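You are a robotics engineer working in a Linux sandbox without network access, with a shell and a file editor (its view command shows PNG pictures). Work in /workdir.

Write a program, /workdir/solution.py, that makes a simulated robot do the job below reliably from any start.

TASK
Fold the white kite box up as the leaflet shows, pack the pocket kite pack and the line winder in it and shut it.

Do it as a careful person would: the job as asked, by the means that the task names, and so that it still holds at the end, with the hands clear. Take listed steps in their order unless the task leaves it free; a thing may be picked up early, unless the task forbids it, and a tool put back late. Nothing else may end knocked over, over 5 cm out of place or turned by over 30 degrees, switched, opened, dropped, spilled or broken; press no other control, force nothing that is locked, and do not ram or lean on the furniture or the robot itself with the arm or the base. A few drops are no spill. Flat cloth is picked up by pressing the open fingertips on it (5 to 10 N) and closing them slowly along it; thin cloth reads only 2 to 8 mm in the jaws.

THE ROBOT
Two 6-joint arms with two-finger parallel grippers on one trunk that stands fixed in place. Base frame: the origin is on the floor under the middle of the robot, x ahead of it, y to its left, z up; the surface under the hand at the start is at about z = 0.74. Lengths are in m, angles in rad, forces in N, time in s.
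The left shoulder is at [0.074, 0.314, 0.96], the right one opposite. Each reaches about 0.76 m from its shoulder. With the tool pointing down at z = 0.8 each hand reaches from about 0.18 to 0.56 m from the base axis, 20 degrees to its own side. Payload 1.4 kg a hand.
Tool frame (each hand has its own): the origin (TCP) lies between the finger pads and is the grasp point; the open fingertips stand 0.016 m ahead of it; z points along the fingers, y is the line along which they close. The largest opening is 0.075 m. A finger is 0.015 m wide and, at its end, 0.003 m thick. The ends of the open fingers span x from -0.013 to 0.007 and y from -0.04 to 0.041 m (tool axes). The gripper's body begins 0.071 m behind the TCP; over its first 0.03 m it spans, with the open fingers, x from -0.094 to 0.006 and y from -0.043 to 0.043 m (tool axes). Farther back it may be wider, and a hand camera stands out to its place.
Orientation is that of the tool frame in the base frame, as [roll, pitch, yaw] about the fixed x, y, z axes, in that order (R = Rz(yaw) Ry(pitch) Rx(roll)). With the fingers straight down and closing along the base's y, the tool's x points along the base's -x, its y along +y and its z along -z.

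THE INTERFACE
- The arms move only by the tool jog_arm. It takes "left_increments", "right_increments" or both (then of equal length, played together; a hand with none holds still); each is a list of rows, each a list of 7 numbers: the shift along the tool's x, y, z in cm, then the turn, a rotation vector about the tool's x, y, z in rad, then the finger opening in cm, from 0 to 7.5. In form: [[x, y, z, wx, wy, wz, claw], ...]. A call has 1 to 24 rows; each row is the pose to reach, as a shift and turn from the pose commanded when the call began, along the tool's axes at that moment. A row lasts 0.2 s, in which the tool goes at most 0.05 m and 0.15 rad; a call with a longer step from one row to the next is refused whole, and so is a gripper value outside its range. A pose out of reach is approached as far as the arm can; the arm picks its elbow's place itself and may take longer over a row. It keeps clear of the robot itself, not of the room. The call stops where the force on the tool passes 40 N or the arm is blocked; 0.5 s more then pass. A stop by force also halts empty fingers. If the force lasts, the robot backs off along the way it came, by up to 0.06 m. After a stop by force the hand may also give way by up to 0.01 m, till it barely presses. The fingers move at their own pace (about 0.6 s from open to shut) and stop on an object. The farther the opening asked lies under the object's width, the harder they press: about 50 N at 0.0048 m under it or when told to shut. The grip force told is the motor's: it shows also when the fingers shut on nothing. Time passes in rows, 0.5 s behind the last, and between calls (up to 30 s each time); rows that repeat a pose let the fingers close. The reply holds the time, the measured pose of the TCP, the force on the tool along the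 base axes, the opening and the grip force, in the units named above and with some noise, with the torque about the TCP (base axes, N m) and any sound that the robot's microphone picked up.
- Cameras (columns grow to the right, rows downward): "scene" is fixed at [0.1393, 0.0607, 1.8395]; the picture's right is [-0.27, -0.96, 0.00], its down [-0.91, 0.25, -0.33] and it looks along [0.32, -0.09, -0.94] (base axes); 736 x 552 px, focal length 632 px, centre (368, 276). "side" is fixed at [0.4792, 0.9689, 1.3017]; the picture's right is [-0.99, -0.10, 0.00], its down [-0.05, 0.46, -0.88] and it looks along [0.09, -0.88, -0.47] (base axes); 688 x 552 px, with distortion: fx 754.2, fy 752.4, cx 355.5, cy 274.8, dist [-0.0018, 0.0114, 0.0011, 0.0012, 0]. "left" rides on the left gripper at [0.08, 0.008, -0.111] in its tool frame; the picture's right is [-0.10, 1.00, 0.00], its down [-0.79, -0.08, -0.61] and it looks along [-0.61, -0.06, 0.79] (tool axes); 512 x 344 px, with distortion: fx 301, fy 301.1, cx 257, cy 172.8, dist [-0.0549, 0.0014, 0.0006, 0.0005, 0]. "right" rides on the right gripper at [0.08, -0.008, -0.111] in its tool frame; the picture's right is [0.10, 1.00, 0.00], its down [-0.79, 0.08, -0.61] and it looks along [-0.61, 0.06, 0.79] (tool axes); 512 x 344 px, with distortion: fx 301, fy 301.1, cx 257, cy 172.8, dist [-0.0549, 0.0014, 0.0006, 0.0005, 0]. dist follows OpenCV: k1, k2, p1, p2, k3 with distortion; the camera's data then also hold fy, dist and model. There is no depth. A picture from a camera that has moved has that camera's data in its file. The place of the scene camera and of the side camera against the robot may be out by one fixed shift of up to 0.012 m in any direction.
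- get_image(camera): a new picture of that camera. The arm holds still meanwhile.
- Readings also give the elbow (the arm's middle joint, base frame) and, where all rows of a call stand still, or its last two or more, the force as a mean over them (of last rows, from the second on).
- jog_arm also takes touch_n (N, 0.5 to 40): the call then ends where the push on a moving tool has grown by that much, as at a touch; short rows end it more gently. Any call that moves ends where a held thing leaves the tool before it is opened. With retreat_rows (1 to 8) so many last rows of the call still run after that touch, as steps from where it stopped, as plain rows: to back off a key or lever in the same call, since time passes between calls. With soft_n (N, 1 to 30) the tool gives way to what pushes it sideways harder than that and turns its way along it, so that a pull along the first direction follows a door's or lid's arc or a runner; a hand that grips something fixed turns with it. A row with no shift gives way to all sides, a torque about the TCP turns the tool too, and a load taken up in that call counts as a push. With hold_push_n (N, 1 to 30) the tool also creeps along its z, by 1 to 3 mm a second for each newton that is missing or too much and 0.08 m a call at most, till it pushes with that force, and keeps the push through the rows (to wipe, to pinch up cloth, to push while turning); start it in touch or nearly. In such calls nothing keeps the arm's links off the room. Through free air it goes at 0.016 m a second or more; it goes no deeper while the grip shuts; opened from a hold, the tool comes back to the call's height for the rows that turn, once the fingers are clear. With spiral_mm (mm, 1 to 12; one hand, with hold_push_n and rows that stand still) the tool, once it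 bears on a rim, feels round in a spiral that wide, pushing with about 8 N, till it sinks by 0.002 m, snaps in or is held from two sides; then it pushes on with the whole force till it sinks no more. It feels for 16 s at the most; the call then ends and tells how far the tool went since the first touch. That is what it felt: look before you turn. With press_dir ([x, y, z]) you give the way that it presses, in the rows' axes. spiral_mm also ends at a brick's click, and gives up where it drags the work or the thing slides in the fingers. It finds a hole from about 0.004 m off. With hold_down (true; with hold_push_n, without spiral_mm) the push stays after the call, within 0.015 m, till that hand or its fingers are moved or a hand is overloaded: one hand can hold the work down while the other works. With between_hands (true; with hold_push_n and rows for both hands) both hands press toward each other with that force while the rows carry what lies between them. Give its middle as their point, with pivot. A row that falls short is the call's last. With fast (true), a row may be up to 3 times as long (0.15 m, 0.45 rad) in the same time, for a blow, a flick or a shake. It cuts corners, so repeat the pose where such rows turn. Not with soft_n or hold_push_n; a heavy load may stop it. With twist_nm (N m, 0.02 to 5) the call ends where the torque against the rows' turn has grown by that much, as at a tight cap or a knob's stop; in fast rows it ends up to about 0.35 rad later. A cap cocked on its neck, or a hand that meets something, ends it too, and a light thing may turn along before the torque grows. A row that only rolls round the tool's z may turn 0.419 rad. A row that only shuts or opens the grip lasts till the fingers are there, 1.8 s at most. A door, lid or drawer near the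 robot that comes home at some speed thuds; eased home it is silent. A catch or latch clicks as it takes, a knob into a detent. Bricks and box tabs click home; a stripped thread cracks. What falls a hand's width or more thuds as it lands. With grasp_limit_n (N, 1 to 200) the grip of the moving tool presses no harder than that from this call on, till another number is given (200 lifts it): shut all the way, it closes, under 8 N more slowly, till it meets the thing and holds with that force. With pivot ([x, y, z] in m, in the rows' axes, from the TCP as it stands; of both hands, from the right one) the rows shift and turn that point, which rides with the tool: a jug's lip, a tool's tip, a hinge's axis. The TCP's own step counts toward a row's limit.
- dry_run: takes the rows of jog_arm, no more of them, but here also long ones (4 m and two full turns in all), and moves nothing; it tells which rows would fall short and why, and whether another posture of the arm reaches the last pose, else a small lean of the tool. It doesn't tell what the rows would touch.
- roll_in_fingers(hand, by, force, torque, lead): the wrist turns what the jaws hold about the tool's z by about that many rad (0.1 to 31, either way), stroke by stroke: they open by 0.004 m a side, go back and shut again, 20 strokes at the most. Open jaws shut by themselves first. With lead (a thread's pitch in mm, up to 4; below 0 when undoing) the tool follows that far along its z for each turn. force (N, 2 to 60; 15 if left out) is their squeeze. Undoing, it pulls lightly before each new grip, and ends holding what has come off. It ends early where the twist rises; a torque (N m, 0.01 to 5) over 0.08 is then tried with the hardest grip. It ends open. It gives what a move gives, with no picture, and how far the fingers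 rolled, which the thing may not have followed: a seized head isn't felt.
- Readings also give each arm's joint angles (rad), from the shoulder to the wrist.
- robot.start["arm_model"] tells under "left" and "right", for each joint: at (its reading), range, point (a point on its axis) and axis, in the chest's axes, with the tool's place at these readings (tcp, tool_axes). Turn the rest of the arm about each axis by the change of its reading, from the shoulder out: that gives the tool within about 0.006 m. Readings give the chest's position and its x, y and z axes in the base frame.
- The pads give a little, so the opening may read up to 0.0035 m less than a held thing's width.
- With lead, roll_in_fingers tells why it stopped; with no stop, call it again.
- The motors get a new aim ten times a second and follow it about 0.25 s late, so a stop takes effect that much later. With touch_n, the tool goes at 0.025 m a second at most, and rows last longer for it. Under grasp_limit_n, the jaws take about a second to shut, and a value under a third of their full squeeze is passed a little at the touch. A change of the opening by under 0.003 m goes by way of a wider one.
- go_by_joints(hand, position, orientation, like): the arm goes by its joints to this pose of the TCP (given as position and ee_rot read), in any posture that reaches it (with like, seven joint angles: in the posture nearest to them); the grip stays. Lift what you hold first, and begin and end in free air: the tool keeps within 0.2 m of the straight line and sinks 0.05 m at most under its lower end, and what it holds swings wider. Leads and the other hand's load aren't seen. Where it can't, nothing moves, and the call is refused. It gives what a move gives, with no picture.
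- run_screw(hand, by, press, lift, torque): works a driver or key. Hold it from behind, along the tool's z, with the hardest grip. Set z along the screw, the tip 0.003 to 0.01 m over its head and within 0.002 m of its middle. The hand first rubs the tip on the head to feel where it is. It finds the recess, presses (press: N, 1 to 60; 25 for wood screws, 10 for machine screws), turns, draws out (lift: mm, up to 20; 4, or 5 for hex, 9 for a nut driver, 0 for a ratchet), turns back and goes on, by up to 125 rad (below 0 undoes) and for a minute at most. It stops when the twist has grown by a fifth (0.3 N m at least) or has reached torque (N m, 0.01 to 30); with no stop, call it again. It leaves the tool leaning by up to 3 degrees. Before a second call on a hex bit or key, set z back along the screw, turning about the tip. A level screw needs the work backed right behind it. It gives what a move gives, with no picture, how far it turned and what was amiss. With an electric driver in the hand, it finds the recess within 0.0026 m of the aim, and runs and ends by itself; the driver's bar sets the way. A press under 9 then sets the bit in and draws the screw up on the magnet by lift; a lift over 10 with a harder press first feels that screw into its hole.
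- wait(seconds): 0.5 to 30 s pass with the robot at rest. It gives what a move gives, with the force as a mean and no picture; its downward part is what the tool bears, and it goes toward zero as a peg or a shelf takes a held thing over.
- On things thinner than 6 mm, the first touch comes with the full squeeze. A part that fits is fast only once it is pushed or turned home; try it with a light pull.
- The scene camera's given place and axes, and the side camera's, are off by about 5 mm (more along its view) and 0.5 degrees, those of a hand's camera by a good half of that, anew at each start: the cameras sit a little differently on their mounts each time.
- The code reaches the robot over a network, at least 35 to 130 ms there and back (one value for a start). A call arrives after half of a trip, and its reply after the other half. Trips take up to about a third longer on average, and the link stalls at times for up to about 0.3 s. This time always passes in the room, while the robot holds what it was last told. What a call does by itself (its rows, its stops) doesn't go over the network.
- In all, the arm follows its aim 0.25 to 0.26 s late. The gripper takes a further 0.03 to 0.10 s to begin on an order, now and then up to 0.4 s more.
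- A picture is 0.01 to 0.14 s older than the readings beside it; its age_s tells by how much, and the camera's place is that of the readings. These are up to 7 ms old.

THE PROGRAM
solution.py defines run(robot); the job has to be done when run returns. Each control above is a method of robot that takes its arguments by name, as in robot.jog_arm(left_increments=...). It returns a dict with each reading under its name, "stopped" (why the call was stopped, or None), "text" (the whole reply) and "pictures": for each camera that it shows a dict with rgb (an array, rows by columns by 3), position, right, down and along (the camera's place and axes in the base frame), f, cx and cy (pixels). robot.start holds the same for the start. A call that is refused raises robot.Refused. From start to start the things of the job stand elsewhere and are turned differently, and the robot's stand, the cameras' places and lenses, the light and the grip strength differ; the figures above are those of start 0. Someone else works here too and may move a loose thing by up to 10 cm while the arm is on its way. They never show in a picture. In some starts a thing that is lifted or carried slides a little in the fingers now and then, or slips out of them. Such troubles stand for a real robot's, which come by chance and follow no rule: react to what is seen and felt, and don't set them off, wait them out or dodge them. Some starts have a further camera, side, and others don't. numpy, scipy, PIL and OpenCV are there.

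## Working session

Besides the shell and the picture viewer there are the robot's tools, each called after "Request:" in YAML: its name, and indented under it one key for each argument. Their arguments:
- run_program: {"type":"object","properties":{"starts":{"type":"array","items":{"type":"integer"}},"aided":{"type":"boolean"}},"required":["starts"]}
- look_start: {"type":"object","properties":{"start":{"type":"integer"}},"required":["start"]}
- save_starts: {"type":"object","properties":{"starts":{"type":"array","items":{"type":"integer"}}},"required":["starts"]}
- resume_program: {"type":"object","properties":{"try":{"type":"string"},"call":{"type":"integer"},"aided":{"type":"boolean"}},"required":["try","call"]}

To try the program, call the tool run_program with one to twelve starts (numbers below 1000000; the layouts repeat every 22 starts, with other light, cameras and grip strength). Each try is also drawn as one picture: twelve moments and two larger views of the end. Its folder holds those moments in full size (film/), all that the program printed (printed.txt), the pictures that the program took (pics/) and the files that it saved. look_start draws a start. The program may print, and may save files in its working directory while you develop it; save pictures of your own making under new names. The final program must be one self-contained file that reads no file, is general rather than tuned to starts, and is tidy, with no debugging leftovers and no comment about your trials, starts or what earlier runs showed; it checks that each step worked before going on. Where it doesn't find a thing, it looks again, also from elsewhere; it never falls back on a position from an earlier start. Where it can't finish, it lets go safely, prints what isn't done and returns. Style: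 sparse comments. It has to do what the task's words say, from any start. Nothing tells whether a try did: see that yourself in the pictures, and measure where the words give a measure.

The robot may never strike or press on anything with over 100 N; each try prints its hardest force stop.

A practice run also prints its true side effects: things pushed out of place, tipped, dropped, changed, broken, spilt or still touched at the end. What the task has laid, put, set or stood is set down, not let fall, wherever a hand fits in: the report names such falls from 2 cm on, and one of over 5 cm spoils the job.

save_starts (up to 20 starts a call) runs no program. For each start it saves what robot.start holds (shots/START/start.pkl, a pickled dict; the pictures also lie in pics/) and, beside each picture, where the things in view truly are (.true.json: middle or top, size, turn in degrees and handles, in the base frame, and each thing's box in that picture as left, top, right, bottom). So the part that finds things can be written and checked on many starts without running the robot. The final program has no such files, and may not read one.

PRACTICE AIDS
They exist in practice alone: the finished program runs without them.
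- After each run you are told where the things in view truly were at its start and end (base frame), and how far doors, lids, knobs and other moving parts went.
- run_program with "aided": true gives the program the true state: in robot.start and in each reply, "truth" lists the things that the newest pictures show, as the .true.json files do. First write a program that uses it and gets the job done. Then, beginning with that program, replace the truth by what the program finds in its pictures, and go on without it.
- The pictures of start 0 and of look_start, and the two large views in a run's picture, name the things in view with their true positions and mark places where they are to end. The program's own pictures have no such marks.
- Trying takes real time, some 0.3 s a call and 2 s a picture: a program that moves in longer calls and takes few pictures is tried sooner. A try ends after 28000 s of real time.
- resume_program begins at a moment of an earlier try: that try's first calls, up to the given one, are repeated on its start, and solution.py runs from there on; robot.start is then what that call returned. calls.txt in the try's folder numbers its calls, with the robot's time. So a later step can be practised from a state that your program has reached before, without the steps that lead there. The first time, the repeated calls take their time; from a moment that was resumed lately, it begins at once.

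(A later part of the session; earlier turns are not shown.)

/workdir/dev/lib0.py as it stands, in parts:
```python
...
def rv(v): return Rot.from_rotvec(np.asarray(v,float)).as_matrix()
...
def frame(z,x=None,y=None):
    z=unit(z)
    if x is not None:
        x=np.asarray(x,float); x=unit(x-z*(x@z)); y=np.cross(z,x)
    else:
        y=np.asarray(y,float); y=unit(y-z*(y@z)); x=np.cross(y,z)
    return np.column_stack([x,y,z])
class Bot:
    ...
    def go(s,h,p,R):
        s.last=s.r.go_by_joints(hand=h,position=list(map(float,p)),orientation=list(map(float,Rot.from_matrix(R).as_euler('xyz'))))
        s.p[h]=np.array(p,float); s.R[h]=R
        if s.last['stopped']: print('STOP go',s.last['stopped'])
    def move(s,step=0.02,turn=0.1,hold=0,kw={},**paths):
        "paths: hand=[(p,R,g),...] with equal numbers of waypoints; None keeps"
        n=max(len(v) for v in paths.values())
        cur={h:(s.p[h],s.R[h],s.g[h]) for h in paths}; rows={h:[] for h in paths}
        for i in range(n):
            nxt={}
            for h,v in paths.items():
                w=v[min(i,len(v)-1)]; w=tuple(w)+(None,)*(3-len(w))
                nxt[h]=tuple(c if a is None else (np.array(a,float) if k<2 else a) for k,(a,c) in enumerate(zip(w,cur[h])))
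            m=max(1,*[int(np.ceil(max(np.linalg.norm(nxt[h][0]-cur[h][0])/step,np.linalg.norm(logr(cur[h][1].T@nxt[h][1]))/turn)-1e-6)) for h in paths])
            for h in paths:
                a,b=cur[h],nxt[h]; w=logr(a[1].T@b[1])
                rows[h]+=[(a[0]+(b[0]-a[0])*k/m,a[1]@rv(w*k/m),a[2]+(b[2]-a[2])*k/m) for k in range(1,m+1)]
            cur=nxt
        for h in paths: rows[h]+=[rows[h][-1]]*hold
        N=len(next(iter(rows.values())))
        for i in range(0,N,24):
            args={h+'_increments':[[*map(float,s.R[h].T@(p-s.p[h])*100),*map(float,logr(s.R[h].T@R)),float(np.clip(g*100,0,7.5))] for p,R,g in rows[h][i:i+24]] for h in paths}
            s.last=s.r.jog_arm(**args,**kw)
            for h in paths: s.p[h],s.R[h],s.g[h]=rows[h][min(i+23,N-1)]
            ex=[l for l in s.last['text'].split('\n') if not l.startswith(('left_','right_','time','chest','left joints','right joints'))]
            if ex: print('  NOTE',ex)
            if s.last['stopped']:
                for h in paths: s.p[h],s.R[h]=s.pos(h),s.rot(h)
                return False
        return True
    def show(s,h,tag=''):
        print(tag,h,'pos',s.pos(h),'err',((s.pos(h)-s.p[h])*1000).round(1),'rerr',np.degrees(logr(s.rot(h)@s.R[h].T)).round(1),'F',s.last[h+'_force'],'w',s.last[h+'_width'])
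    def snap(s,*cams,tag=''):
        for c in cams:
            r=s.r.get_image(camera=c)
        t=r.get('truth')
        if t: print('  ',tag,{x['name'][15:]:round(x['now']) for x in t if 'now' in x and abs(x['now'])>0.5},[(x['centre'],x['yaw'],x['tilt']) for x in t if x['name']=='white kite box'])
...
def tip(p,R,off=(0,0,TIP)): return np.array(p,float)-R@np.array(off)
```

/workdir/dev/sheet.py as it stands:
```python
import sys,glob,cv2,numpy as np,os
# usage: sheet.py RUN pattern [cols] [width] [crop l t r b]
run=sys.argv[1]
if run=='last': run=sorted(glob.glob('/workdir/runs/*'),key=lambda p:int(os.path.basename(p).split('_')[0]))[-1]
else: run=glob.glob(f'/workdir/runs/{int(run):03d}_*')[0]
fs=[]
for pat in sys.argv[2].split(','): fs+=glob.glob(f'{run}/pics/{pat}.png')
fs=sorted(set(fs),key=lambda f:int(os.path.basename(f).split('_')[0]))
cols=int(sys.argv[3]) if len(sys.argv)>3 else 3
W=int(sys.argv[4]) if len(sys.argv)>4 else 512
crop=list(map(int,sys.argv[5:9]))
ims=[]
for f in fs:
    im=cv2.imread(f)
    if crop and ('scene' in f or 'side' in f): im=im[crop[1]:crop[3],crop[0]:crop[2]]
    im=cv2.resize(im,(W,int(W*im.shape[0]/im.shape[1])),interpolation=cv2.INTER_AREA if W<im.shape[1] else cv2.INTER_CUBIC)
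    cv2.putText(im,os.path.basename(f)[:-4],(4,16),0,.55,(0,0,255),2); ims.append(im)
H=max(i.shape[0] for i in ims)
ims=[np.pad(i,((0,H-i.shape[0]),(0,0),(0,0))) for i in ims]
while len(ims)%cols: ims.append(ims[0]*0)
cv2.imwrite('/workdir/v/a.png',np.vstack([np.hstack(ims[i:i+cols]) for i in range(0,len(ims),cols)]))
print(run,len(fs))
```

View /workdir/v/a.png

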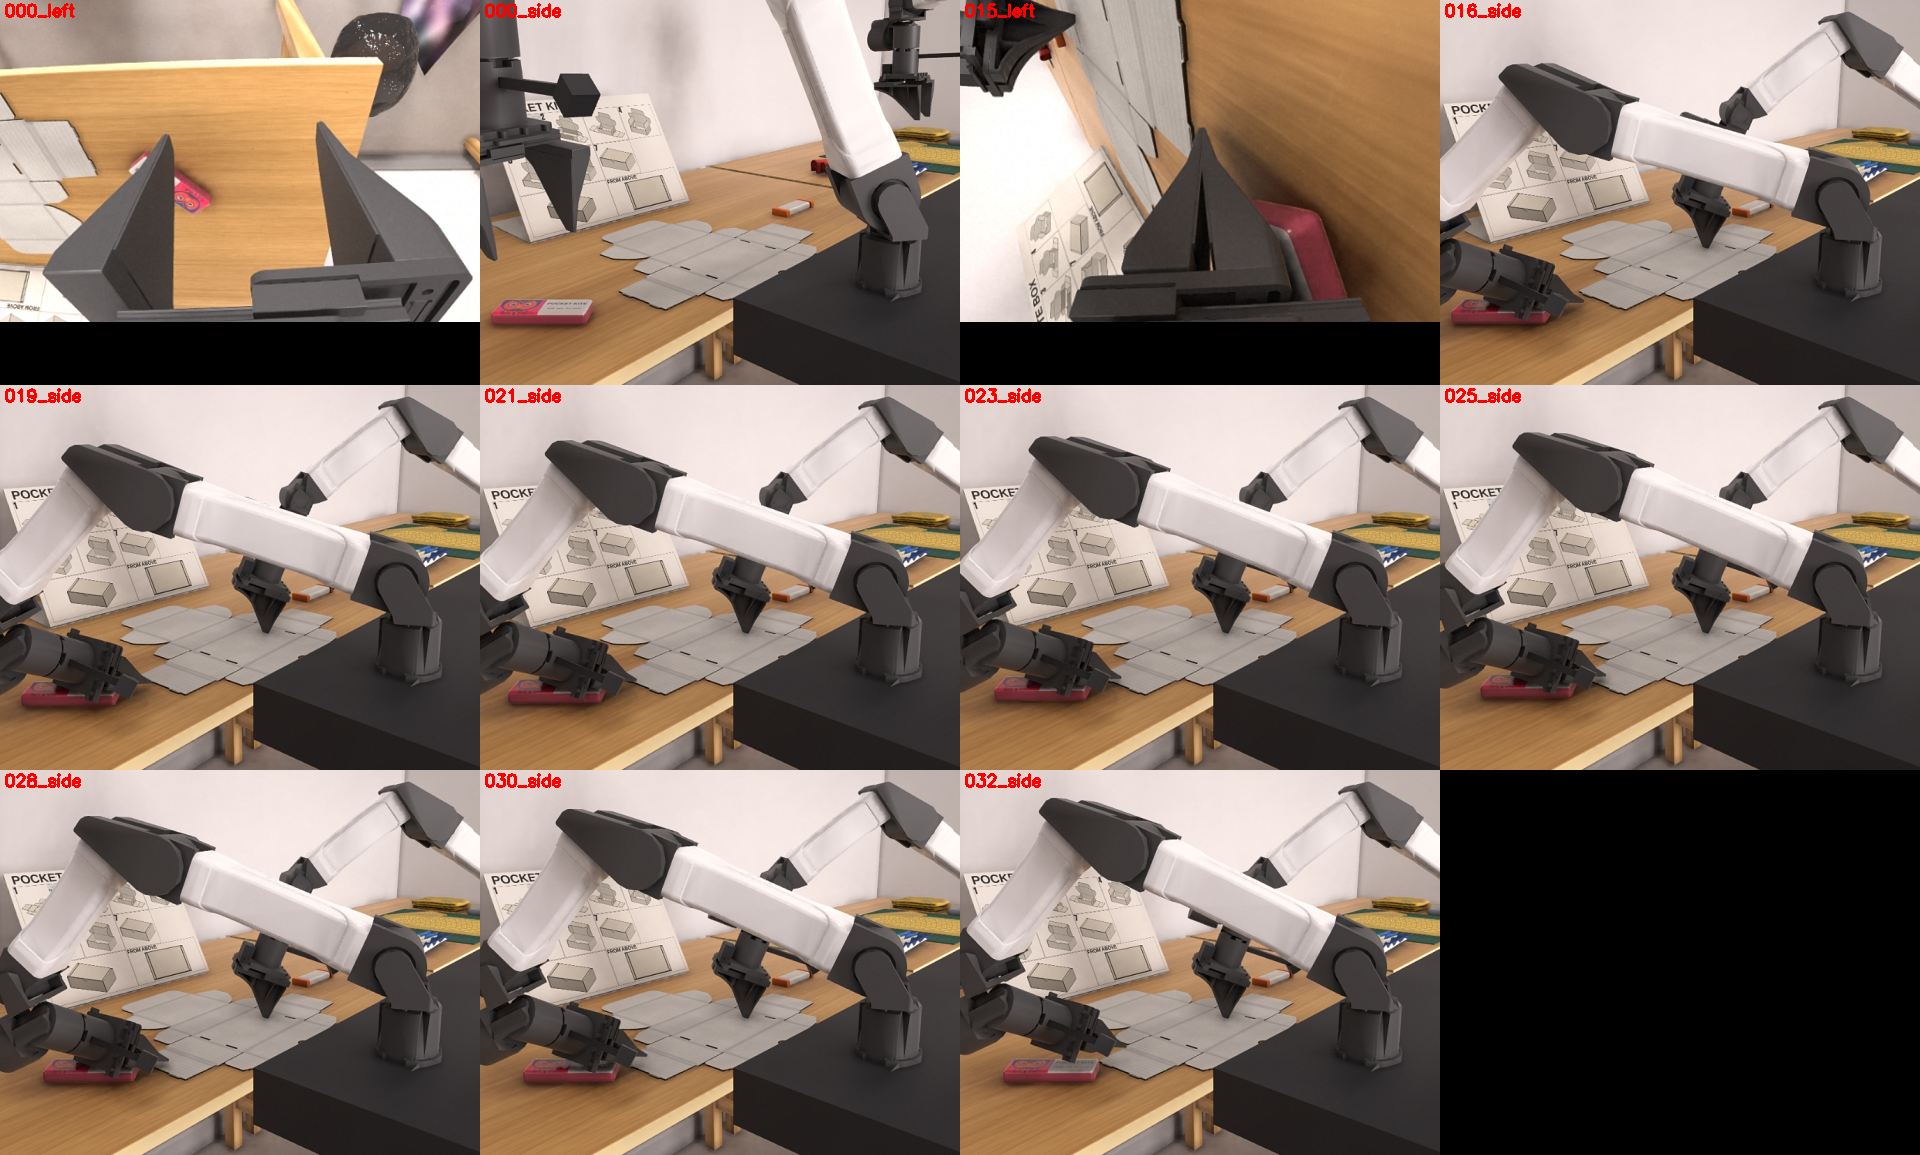

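```bash
cd /workdir; cat > dev/e1.py <<'EOF'
def run(robot):
    b=Bot(robot)
    C=np.array([0.427,0.127,0.74]); B=rv([0,0,np.radians(-88)])
    W=lambda u,v,z: C+B@np.array([u,v,z])/1000
    RR=frame([0.3,0.3,-1],x=[-1,-1,0])
    b.go('right',tip(W(50,0,60),RR),RR)
    t=np.radians(38)
    RL=frame(B@[np.sin(t),0,-np.cos(t)],x=B@[0,-1,0])
    b.go('left',tip(W(-235,0,60),RL),RL)
    b.move(left=[(None,None,0)],right=[(None,None,0)],hold=2)
    b.move(right=[(tip(W(50,0,-20),RR),)],hold=1); b.show('right')
    for z in (0,-4,-8):
        b.move(left=[(tip(W(-235,0,z),RL),)],hold=1); b.show('left',z)
    b.snap('left')
    for u in (-220,-210,-200,-190):
        b.move(left=[(tip(W(u,0,-7),RL),)],hold=1,step=0.005); b.show('left',u)
        b.snap('left',tag=u)
    for z in (5,15,30):
        b.move(left=[(tip(W(-190,0,z),RL),)],hold=1,step=0.005); b.show('left',z)
        b.snap('left',tag=z)
    b.snap('side')
EOF
cat dev/lib0.py dev/e1.py > solution.py
```

```text
(no output)
```

Request:
run_program:
  starts: [11]
  aided: true

```text
start 11: the program ran to its end; ended at 21 s after 23 calls; force stops 0; side effects: gift box is still touched; picture: runs/005_start11/film.png
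truly, at the start (base frame, m): white kite box middle [0.427, 0.127, 0.741], turned -88.0 degrees; pocket kite pack middle [0.482, 0.465, 0.749], turned -140.0 degrees; white kite box inside top [0.431, 0.127, 0.743], turned -88.0 degrees; line winder middle [0.51, -0.203, 0.748], turned 90.0 degrees; white kite box left inner wall middle [0.419, 0.315, 0.741], turned to 0.0 degrees (shut 90.0, open 0.0); white kite box left wall top middle [0.421, 0.282, 0.741], turned to 0.0 degrees (shut 90.0, open 0.0); white kite box left front ear middle [0.338, 0.238, 0.741], turned to -0.0 degrees (shut 90.0, open 0.0); white kite box left outer wall middle [0.422, 0.25, 0.741], turned to -0.0 degrees (shut 90.0, open 0.0); white kite box right inner wall middle [0.435, -0.061, 0.741], turned to 0.0 degrees (shut 90.0, open 0.0)
truly, at the end (base frame, m): white kite box middle [0.429, 0.128, 0.741], turned -88.0 degrees; pocket kite pack middle [0.482, 0.465, 0.749], turned -140.0 degrees; white kite box inside top [0.433, 0.129, 0.743], turned -88.0 degrees; line winder middle [0.51, -0.203, 0.748], turned 90.0 degrees; white kite box left inner wall middle [0.421, 0.316, 0.742], turned to 0.1 degrees (shut 90.0, open 0.0); white kite box left wall top middle [0.423, 0.284, 0.742], turned to 0.2 degrees (shut 90.0, open 0.0); white kite box right outer wall middle [0.435, 0.006, 0.741], turned to 0.0 degrees (shut 90.0, open 0.0); white kite box left outer wall middle [0.424, 0.251, 0.742], turned to 0.1 degrees (shut 90.0, open 0.0); white kite box right wall top middle [0.436, -0.027, 0.742], turned to -0.0 degrees (shut 90.0, open 0.0); white kite box front wall middle [0.344, 0.125, 0.742], turned to 0.0 degrees (shut 90.0, open 0.0); white kite box back wall middle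 [0.516, 0.132, 0.742], turned to 0.0 degrees (shut 90.0, open 0.0); white kite box right front ear middle [0.35, 0.01, 0.742], turned to 0.0 degrees (shut 90.0, open 0.0); white kite box right back ear middle [0.519, 0.017, 0.742], turned to 0.0 degrees (shut 90.0, open 0.0); white kite box left back ear middle [0.509, 0.247, 0.742], turned to 0.0 degrees (shut 90.0, open 0.0); white kite box left front ear middle [0.34, 0.24, 0.742], turned to -0.0 degrees (shut 90.0, open 0.0); white kite box right inner wall middle [0.438, -0.06, 0.742], turned to -0.0 degrees (shut 90.0, open 0.0)
truly, parts that move: white kite box left inner wall turns from 90 (shut) to 0 (open) degrees: 0 at the start, 0 to 0.1 on the way, 0.1 at the end; white kite box left wall top turns from 90 (shut) to 0 (open) degrees: 0 at the start, 0 to 0.2 on the way, 0.2 at the end; white kite box left front ear turns from 90 (shut) to 0 (open) degrees: -0 at the start, -0 to -0 on the way, -0 at the end; white kite box left outer wall turns from 90 (shut) to 0 (open) degrees: -0 at the start, -0 to 0.1 on the way, 0.1 at the end; white kite box right inner wall turns from 90 (shut) to 0 (open) degrees: 0 at the start, 0 to 0 on the way, -0 at the end; white kite box right outer wall turns from 90 (shut) to 0 (open) degrees: -0 at the start, -0 to -0 on the way, 0 at the end; white kite box front wall turns from 90 (shut) to 0 (open) degrees: 0 at the start, 0 to 0 on the way, 0 at the end; white kite box right front ear turns from 90 (shut) to 0 (open) degrees: -0 at the start, -0 to -0 on the way, 0 at the end
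 right pos [0.4272 0.0783 0.7626] err [ 2.9  5.7 27.9] rerr [ 1.  -1.   0.2] F [-3.2, -1.9, 7.2] w 0.0
0 left pos [0.421  0.3726 0.7578] err [2.5 0.9 5.2] rerr [ 0.7 -0.6 -0.6] F [-0.8, 0.2, 2.1] w 0.0
-4 left pos [0.4199 0.3722 0.7521] err [1.4 0.5 3.5] rerr [ 0.5 -0.3 -0.6] F [-1.1, -0.5, 1.8] w 0.0
-8 left pos [0.4194 0.3719 0.7491] err [0.9 0.2 4.5] rerr [ 0.5 -0.2 -0.5] F [-2.7, -1.3, 1.2] w 0.0
    {} [([0.429, 0.129, 0.741], -88.0, 0)]
-220 left pos [0.4205 0.3678 0.7473] err [ 1.5 11.1  1.7] rerr [ 0.8 -0.3  0.5] F [5.0, 7.6, 2.1] w 0.0
   -220 {} [([0.429, 0.129, 0.741], -88.0, 0)]
-210 left pos [0.4221 0.3575 0.7471] err [ 2.8 10.8  1.5] rerr [ 0.9 -0.5  0.4] F [4.2, 6.3, 0.4] w 0.0
   -210 {} [([0.429, 0.129, 0.741], -88.0, 0)]
-200 left pos [0.4224 0.3528 0.7471] err [ 2.7 16.1  1.5] rerr [ 1.3 -0.9  0.7] F [3.1, 7.9, 1.3] w 0.0
   -200 {} [([0.429, 0.129, 0.741], -88.0, 0)]
-190 left pos [0.4228 0.3518 0.7473] err [ 2.8 25.1  1.7] rerr [ 2.8 -1.1  0.7] F [2.1, 9.8, 3.2] w 0.0
   -190 {} [([0.429, 0.129, 0.741], -88.0, 0)]
5 left pos [0.4231 0.3516 0.7486] err [ 3.1 24.9 -9. ] rerr [ 3.9 -1.4  0. ] F [4.2, 9.4, -1.9] w 0.0
   5 {} [([0.429, 0.129, 0.741], -88.0, 0)]
15 left pos [0.4191 0.3308 0.7609] err [-0.9  4.1 -6.7] rerr [ 0.9  0.1 -0.7] F [4.8, 2.5, -3.3] w 0.0
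   15 {} [([0.429, 0.128, 0.741], -88.0, 0)]
30 left pos [0.4169 0.3293 0.7748] err [-3.1  2.6 -7.8] rerr [ 0.6  0.7 -0.4] F [0.7, 2.5, -1.6] w 0.0
   30 {} [([0.429, 0.128, 0.741], -88.0, 0)]
    {} [([0.429, 0.128, 0.741], -88.0, 0)]
```

```bash
cd /workdir; python3 dev/sheet.py last '0[1-9]*_left,0[1-9]*_side' 3 512
```

```text
/workdir/runs/005_start11 8
```

View /workdir/v/a.png

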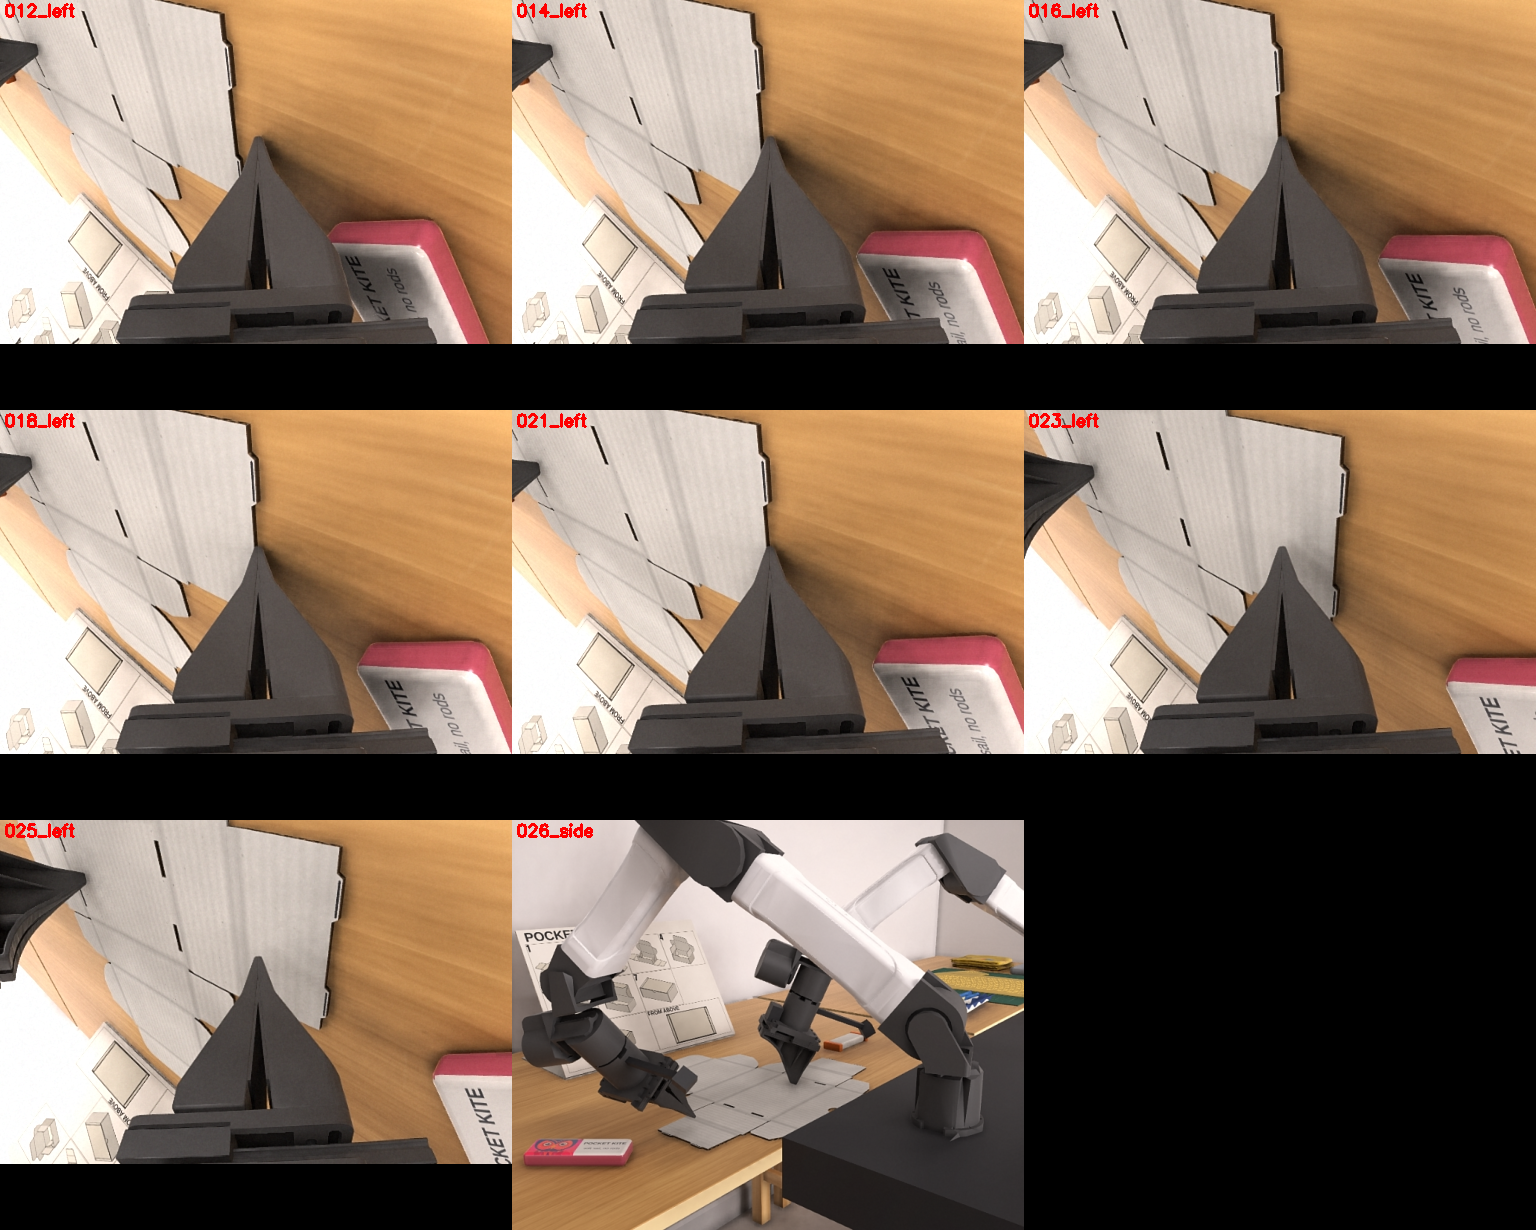

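```bash
cd /workdir; cat > dev/e1.py <<'EOF'
def run(robot):
    b=Bot(robot)
    C=np.array([0.427,0.127,0.74]); B=rv([0,0,np.radians(-88)])
    W=lambda u,v,z: C+B@np.array([u,v,z])/1000
    RR=frame([0.3,0.3,-1],x=[-1,-1,0])
    b.go('right',tip(W(50,0,60),RR),RR)
    t=np.radians(38)
    RL=frame(B@[np.sin(t),0,-np.cos(t)],x=B@[0,-1,0])
    o=(0,0.015,0.016)
    b.go('left',tip(W(-230,0,60),RL,o),RL)
    b.move(left=[(None,None,0.03)],right=[(None,None,0)],hold=2)
    b.move(right=[(tip(W(50,0,-20),RR),)],hold=1); b.show('right')
    for z in (0,-6,-10):
        b.move(left=[(tip(W(-228,0,z),RL,o),)],hold=1); b.show('left',z)
    for u in (-210,-200,-190):
        b.move(left=[(tip(W(u,0,-8),RL,o),)],hold=1,step=0.005); b.show('left',u)
        b.snap('left',tag=u)
    for z in (0,5,10,15,30):
        b.move(left=[(tip(W(-190,0,z),RL,o),)],hold=1,step=0.005); b.show('left',z)
        b.snap('left',tag=z)
    b.snap('side')
EOF
cat dev/lib0.py dev/e1.py > solution.py
```

```text
(no output)
```

Request:
run_program:
  starts: [11]
  aided: true

```text
start 11: the program ran to its end; ended at 21 s after 24 calls; force stops 1, the hardest at 40 N; side effects: none; picture: runs/006_start11/film.png
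truly, at the start (base frame, m): white kite box middle [0.427, 0.127, 0.741], turned -88.0 degrees; pocket kite pack middle [0.482, 0.465, 0.749], turned -140.0 degrees; white kite box inside top [0.431, 0.127, 0.743], turned -88.0 degrees; line winder middle [0.51, -0.203, 0.748], turned 90.0 degrees; white kite box left inner wall middle [0.419, 0.315, 0.741], turned to 0.0 degrees (shut 90.0, open 0.0); white kite box left wall top middle [0.421, 0.282, 0.741], turned to 0.0 degrees (shut 90.0, open 0.0); white kite box left front ear middle [0.338, 0.238, 0.741], turned to -0.0 degrees (shut 90.0, open 0.0); white kite box left outer wall middle [0.422, 0.25, 0.741], turned to -0.0 degrees (shut 90.0, open 0.0); white kite box right inner wall middle [0.435, -0.061, 0.741], turned to 0.0 degrees (shut 90.0, open 0.0)
truly, at the end (base frame, m): white kite box middle [0.43, 0.103, 0.742], turned -85.0 degrees; pocket kite pack middle [0.482, 0.465, 0.749], turned -140.0 degrees; white kite box inside top [0.434, 0.103, 0.743], turned -85.0 degrees; line winder middle [0.51, -0.203, 0.748], turned 90.0 degrees; white kite box left inner wall middle [0.413, 0.29, 0.742], turned to 0.0 degrees (shut 90.0, open 0.0); white kite box left wall top middle [0.416, 0.258, 0.741], turned to 0.0 degrees (shut 90.0, open 0.0); white kite box front wall middle [0.345, 0.095, 0.742], turned to 0.0 degrees (shut 90.0, open 0.0); white kite box right outer wall middle [0.441, -0.019, 0.741], turned to -0.0 degrees (shut 90.0, open 0.0); white kite box back wall middle [0.516, 0.111, 0.741], turned to 0.0 degrees (shut 90.0, open 0.0); white kite box left outer wall middle [0.419, 0.226, 0.741], turned to -0.0 degrees (shut 90.0, open 0.0); white kite box right front ear middle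 [0.356, -0.019, 0.742], turned to 0.0 degrees (shut 90.0, open 0.0); white kite box right back ear middle [0.525, -0.004, 0.742], turned to 0.0 degrees (shut 90.0, open 0.0); white kite box right wall top middle [0.444, -0.052, 0.741], turned to 0.0 degrees (shut 90.0, open 0.0); white kite box left back ear middle [0.504, 0.225, 0.742], turned to 0.0 degrees (shut 90.0, open 0.0); white kite box left front ear middle [0.335, 0.21, 0.742], turned to 0.0 degrees (shut 90.0, open 0.0); white kite box right inner wall middle [0.447, -0.084, 0.742], turned to 0.0 degrees (shut 90.0, open 0.0)
truly, parts that move: white kite box left inner wall turns from 90 (shut) to 0 (open) degrees: 0 at the start, 0 to 0 on the way, 0 at the end; white kite box left wall top turns from 90 (shut) to 0 (open) degrees: 0 at the start, 0 to 0 on the way, 0 at the end; white kite box left front ear turns from 90 (shut) to 0 (open) degrees: -0 at the start, -0 to -0 on the way, 0 at the end; white kite box left outer wall turns from 90 (shut) to 0 (open) degrees: -0 at the start, -0 to -0 on the way, -0 at the end; white kite box right inner wall turns from 90 (shut) to 0 (open) degrees: 0 at the start, 0 to 0 on the way, 0 at the end; white kite box right outer wall turns from 90 (shut) to 0 (open) degrees: -0 at the start, -0 to -0 on the way, -0 at the end; white kite box front wall turns from 90 (shut) to 0 (open) degrees: 0 at the start, 0 to 0 on the way, 0 at the end; white kite box right front ear turns from 90 (shut) to 0 (open) degrees: -0 at the start, -0 to -0 on the way, 0 at the end
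  NOTE ['stops so far: 1, the hardest at 40 N', 'stopped in row 5 (right hand): the force on the tool passed its limit at 40 N (the readings are from after the stop); the commanded pose is now the measured one']
 right pos [0.4262 0.0776 0.7659] err [0. 0. 0.] rerr [0. 0. 0.] F [0.6, 0.1, -0.5] w 0.0
  NOTE ['stops so far: 1, the hardest at 40 N']
0 left pos [0.4201 0.3541 0.7664] err [1.  1.2 4.6] rerr [ 0.7 -0.7 -0.9] F [-1.2, -0.7, 1.4] w 0.0299
  NOTE ['stops so far: 1, the hardest at 40 N']
-6 left pos [0.4195 0.3541 0.7603] err [0.4 1.2 4.5] rerr [ 0.7 -0.6 -0.9] F [-0.1, 1.0, 0.7] w 0.0299
  NOTE ['stops so far: 1, the hardest at 40 N']
-10 left pos [0.4197 0.3542 0.7572] err [0.6 1.3 5.4] rerr [ 0.7 -0.6 -0.9] F [-2.0, 0.1, 2.8] w 0.0299
  NOTE ['stops so far: 1, the hardest at 40 N']
-210 left pos [0.4213 0.3476 0.7575] err [ 1.6 12.7  3.7] rerr [ 1.6 -0.7 -0. ] F [4.3, 6.1, 1.7] w 0.03
   -210 {} [([0.427, 0.127, 0.742], -88.0, 0)]
  NOTE ['stops so far: 1, the hardest at 40 N']
-200 left pos [0.4215 0.3342 0.7572] err [1.4 9.3 3.4] rerr [ 1.3 -0.9 -0.3] F [3.0, 4.8, 2.7] w 0.0299
   -200 {} [([0.427, 0.122, 0.742], -87.0, 0)]
  NOTE ['stops so far: 1, the hardest at 40 N']
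-190 left pos [0.4185 0.3161 0.757 ] err [-1.9  1.2  3.2] rerr [-0.   0.2 -0.5] F [3.7, 2.5, 1.3] w 0.0299
   -190 {} [([0.43, 0.103, 0.742], -85.0, 0)]
  NOTE ['stops so far: 1, the hardest at 40 N']
0 left pos [0.4182 0.3161 0.7574] err [-2.2  1.2 -4.4] rerr [-0.   0.3 -0.5] F [4.8, 2.8, -1.3] w 0.0299
   0 {} [([0.43, 0.103, 0.742], -85.0, 0)]
  NOTE ['stops so far: 1, the hardest at 40 N']
5 left pos [0.4185 0.316  0.7611] err [-1.9  1.1 -5.7] rerr [ 0.1  0.  -0.5] F [4.3, 2.0, -2.3] w 0.0299
   5 {} [([0.43, 0.103, 0.742], -85.0, 0)]
  NOTE ['stops so far: 1, the hardest at 40 N']
10 left pos [0.4186 0.3161 0.7663] err [-1.8  1.2 -5.5] rerr [ 0.2 -0.1 -0.5] F [3.8, 2.0, -1.5] w 0.0299
   10 {} [([0.43, 0.103, 0.742], -85.0, 0)]
  NOTE ['stops so far: 1, the hardest at 40 N']
15 left pos [0.4181 0.3156 0.7708] err [-2.3  0.7 -6. ] rerr [ 0.1  0.1 -0.5] F [0.9, 1.1, -1.7] w 0.0299
   15 {} [([0.43, 0.103, 0.742], -85.0, 0)]
  NOTE ['stops so far: 1, the hardest at 40 N']
30 left pos [0.4158 0.3146 0.7848] err [-4.6 -0.3 -7. ] rerr [ 0.   0.5 -0.6] F [1.2, 0.3, -2.2] w 0.0299
   30 {} [([0.43, 0.103, 0.742], -85.0, 0)]
    {} [([0.43, 0.103, 0.742], -85.0, 0)]
```

```bash
cd /workdir; python3 dev/sheet.py last '0[1-9]*_left,0[1-9]*_side' 3 440
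```

```text
/workdir/runs/006_start11 9
```

View /workdir/v/a.png

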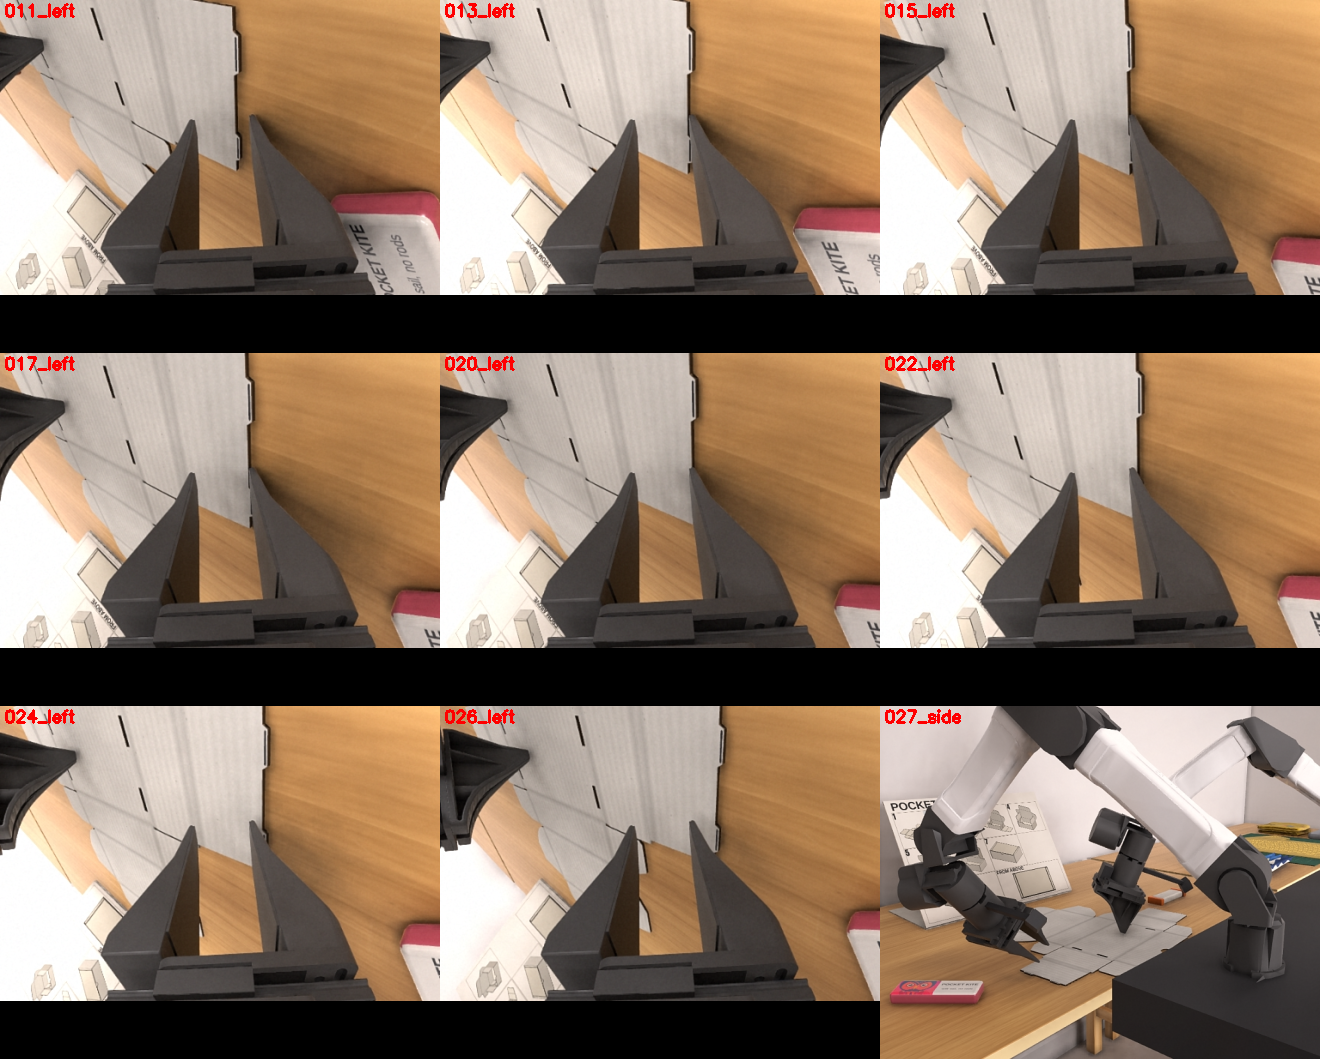

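```bash
cd /workdir; sed -i "s/'time','chest',/'time','chest','stops so',/" dev/lib0.py; python3 - <<'EOF'
s=open('/workdir/dev/e1.py').read()
s=s.replace("b.move(right=[(tip(W(50,0,-20),RR),)],hold=1); b.show('right')","b.move(right=[(tip(W(50,0,10),RR),)]);b.move(right=[(tip(W(50,0,-25),RR),)],hold=1,step=0.005); b.show('right')")
s=s.replace("for z in (0,-6,-10):","for z in (0,-9):").replace("for u in (-210,-200,-190):","for u in (-200,-185):").replace("W(-190,0,z)","W(-185,0,z)")
open('/workdir/dev/e1.py','w').write(s)
EOF
cat dev/lib0.py dev/e1.py > solution.py
```

```text
(no output)
```

Request:
run_program:
  starts: [11]
  aided: true

```text
start 11: the program ran to its end; ended at 21 s after 22 calls; force stops 0; side effects: gift box is still touched; picture: runs/007_start11/film.png
truly, at the start (base frame, m): white kite box middle [0.427, 0.127, 0.741], turned -88.0 degrees; pocket kite pack middle [0.482, 0.465, 0.749], turned -140.0 degrees; white kite box inside top [0.431, 0.127, 0.743], turned -88.0 degrees; line winder middle [0.51, -0.203, 0.748], turned 90.0 degrees; white kite box left inner wall middle [0.419, 0.315, 0.741], turned to 0.0 degrees (shut 90.0, open 0.0); white kite box left wall top middle [0.421, 0.282, 0.741], turned to 0.0 degrees (shut 90.0, open 0.0); white kite box left front ear middle [0.338, 0.238, 0.741], turned to -0.0 degrees (shut 90.0, open 0.0); white kite box left outer wall middle [0.422, 0.25, 0.741], turned to -0.0 degrees (shut 90.0, open 0.0); white kite box right inner wall middle [0.435, -0.061, 0.741], turned to 0.0 degrees (shut 90.0, open 0.0)
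truly, at the end (base frame, m): white kite box middle [0.429, 0.124, 0.741], turned -88.0 degrees; pocket kite pack middle [0.482, 0.465, 0.749], turned -140.0 degrees; white kite box inside top [0.433, 0.124, 0.743], turned -88.0 degrees; line winder middle [0.51, -0.203, 0.748], turned 90.0 degrees; white kite box left inner wall middle [0.421, 0.312, 0.742], turned to -0.0 degrees (shut 90.0, open 0.0); white kite box left wall top middle [0.423, 0.28, 0.742], turned to -0.0 degrees (shut 90.0, open 0.0); white kite box right outer wall middle [0.435, 0.001, 0.742], turned to 0.1 degrees (shut 90.0, open 0.0); white kite box left outer wall middle [0.424, 0.247, 0.742], turned to 0.0 degrees (shut 90.0, open 0.0); white kite box front wall middle [0.344, 0.12, 0.742], turned to 0.1 degrees (shut 90.0, open 0.0); white kite box back wall middle [0.515, 0.128, 0.741], turned to 0.0 degrees (shut 90.0, open 0.0); white kite box right wall top middle [0.436, -0.032, 0.742], turned to -0.0 degrees (shut 90.0, open 0.0); white kite box right front ear middle [0.35, 0.005, 0.742], turned to 0.0 degrees (shut 90.0, open 0.0); white kite box right back ear middle [0.519, 0.013, 0.742], turned to 0.0 degrees (shut 90.0, open 0.0); white kite box left back ear middle [0.509, 0.242, 0.742], turned to -0.0 degrees (shut 90.0, open 0.0); white kite box left front ear middle [0.34, 0.235, 0.742], turned to -0.0 degrees (shut 90.0, open 0.0); white kite box right inner wall middle [0.437, -0.064, 0.742], turned to -0.0 degrees (shut 90.0, open 0.0)
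truly, parts that move: white kite box left inner wall turns from 90 (shut) to 0 (open) degrees: 0 at the start, 0 to 0 on the way, -0 at the end; white kite box left wall top turns from 90 (shut) to 0 (open) degrees: 0 at the start, 0 to 0 on the way, -0 at the end; white kite box left front ear turns from 90 (shut) to 0 (open) degrees: -0 at the start, -0 to -0 on the way, -0 at the end; white kite box left outer wall turns from 90 (shut) to 0 (open) degrees: -0 at the start, -0 to -0 on the way, 0 at the end; white kite box right inner wall turns from 90 (shut) to 0 (open) degrees: 0 at the start, 0 to 0 on the way, -0 at the end; white kite box right outer wall turns from 90 (shut) to 0 (open) degrees: -0 at the start, -0 to 0.1 on the way, 0.1 at the end; white kite box front wall turns from 90 (shut) to 0 (open) degrees: 0 at the start, 0 to 0.1 on the way, 0.1 at the end; white kite box right front ear turns from 90 (shut) to 0 (open) degrees: -0 at the start, -0 to -0 on the way, 0 at the end
 right pos [0.4251 0.0764 0.7618] err [ 0.8  3.8 32.1] rerr [ 0.5 -0.6  0.5] F [-4.7, -4.3, 11.1] w 0.0
0 left pos [0.4216 0.355  0.7663] err [2.5 2.1 4.5] rerr [ 0.7 -0.6 -0.4] F [1.4, 1.2, 0.6] w 0.0299
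-9 left pos [0.4212 0.3548 0.7573] err [2.1 1.9 4.5] rerr [ 0.6 -0.4 -0.4] F [-0.7, 0.0, 1.7] w 0.0299
-200 left pos [0.4247 0.3383 0.7571] err [ 4.6 13.4  3.3] rerr [ 1.3 -0.9  0.6] F [3.9, 5.7, 2.3] w 0.03
   -200 {} [([0.427, 0.127, 0.741], -88.0, 0)]
-185 left pos [0.427  0.3344 0.7574] err [ 6.4 24.5  3.6] rerr [ 3.2 -1.6  0.8] F [2.4, 10.7, 6.7] w 0.0301
   -185 {} [([0.429, 0.125, 0.741], -88.0, 0)]
0 left pos [0.427  0.3335 0.758 ] err [ 6.4 23.6 -3.8] rerr [ 3.5 -1.6  0.6] F [5.1, 9.2, 1.1] w 0.0304
   0 {} [([0.429, 0.124, 0.741], -88.0, 0)]
5 left pos [0.4248 0.3333 0.7581] err [ 4.2 23.4 -8.7] rerr [ 3.8 -1.3  0.4] F [4.4, 8.2, -1.5] w 0.0304
   5 {} [([0.429, 0.124, 0.741], -88.0, 0)]
10 left pos [0.4234 0.3143 0.7656] err [ 2.8  4.4 -6.2] rerr [ 1.3 -0.6 -0.7] F [4.4, 2.6, -2.0] w 0.0299
   10 {} [([0.429, 0.124, 0.741], -88.0, 0)]
15 left pos [0.4204 0.3131 0.7696] err [-0.2  3.2 -7.2] rerr [ 0.9  0.1 -0.6] F [4.3, 2.2, -1.1] w 0.0299
   15 {} [([0.429, 0.124, 0.741], -88.0, 0)]
30 left pos [0.4193 0.3124 0.7842] err [-1.3  2.5 -7.6] rerr [ 0.8  0.5 -0.4] F [3.8, 2.3, -1.3] w 0.0299
   30 {} [([0.429, 0.124, 0.741], -88.0, 0)]
    {} [([0.429, 0.124, 0.741], -88.0, 0)]
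```

```bash
cd /workdir; python3 dev/sheet.py last '0[1-9]*_left,0[1-9]*_side' 4 400
```

```text
/workdir/runs/007_start11 8
```

View /workdir/v/a.png

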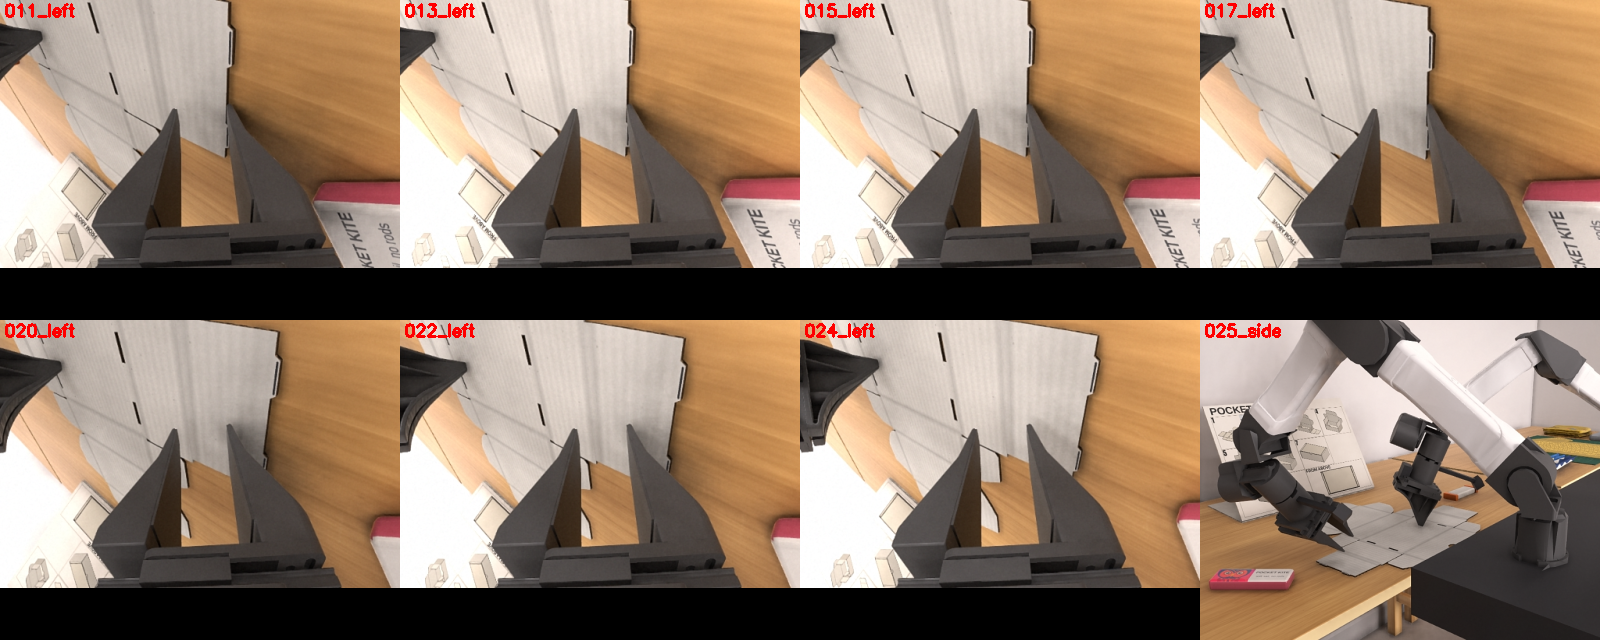

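```bash
cd /workdir; cat > dev/e1.py <<'EOF'
def run(robot):
    b=Bot(robot)
    C=np.array([0.427,0.127,0.74]); B=rv([0,0,np.radians(-88)])
    W=lambda u,v,z: C+B@np.array([u,v,z])/1000
    RR=frame([0.3,0.3,-1],x=[-1,-1,0])
    b.go('right',tip(W(50,0,60),RR),RR)
    b.move(right=[(tip(W(50,0,10),RR),None,0)]);b.move(right=[(tip(W(50,0,-35),RR),)],hold=1,step=0.005)
    first=True
    for tl,w,xd in ((8,0.075,[0,-1,0]),(18,0.06,[0,-1,0]),(5,0.0,[1,0,0]),(-10,0.0,[-1,-.3,0]),(20,0.0,[1,0,0])):
        t=np.radians(tl)
        RL=frame(B@[np.sin(t),0,-np.cos(t)],x=B@np.array(xd))
        o=(0,w/2,0.016)
        if xd[0]==1: RL=frame(B@[np.sin(t),0,-np.cos(t)],x=B@np.array([1,-0.5,0]))
        if first: b.go('left',tip(W(-230,0,50),RL,o),RL)
        first=False
        b.move(left=[(tip(W(-235,0,50),RL,o),RL,w),(tip(W(-232,0,10),RL,o),)])
        b.move(left=[(tip(W(-230,0,-9),RL,o),),(tip(W(-190,0,-8),RL,o),)],hold=1,step=0.005); b.show('left',tl)
        b.snap('left',tag='pushed')
        b.move(left=[(tip(W(-190,0,20),RL,o),)],hold=1,step=0.003); b.show('left',tl)
        b.snap('left',tag='lifted')
        b.move(left=[(tip(W(-235,0,25),RL,o),)])
EOF
cat dev/lib0.py dev/e1.py > solution.py
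```

```text
(no output)
```

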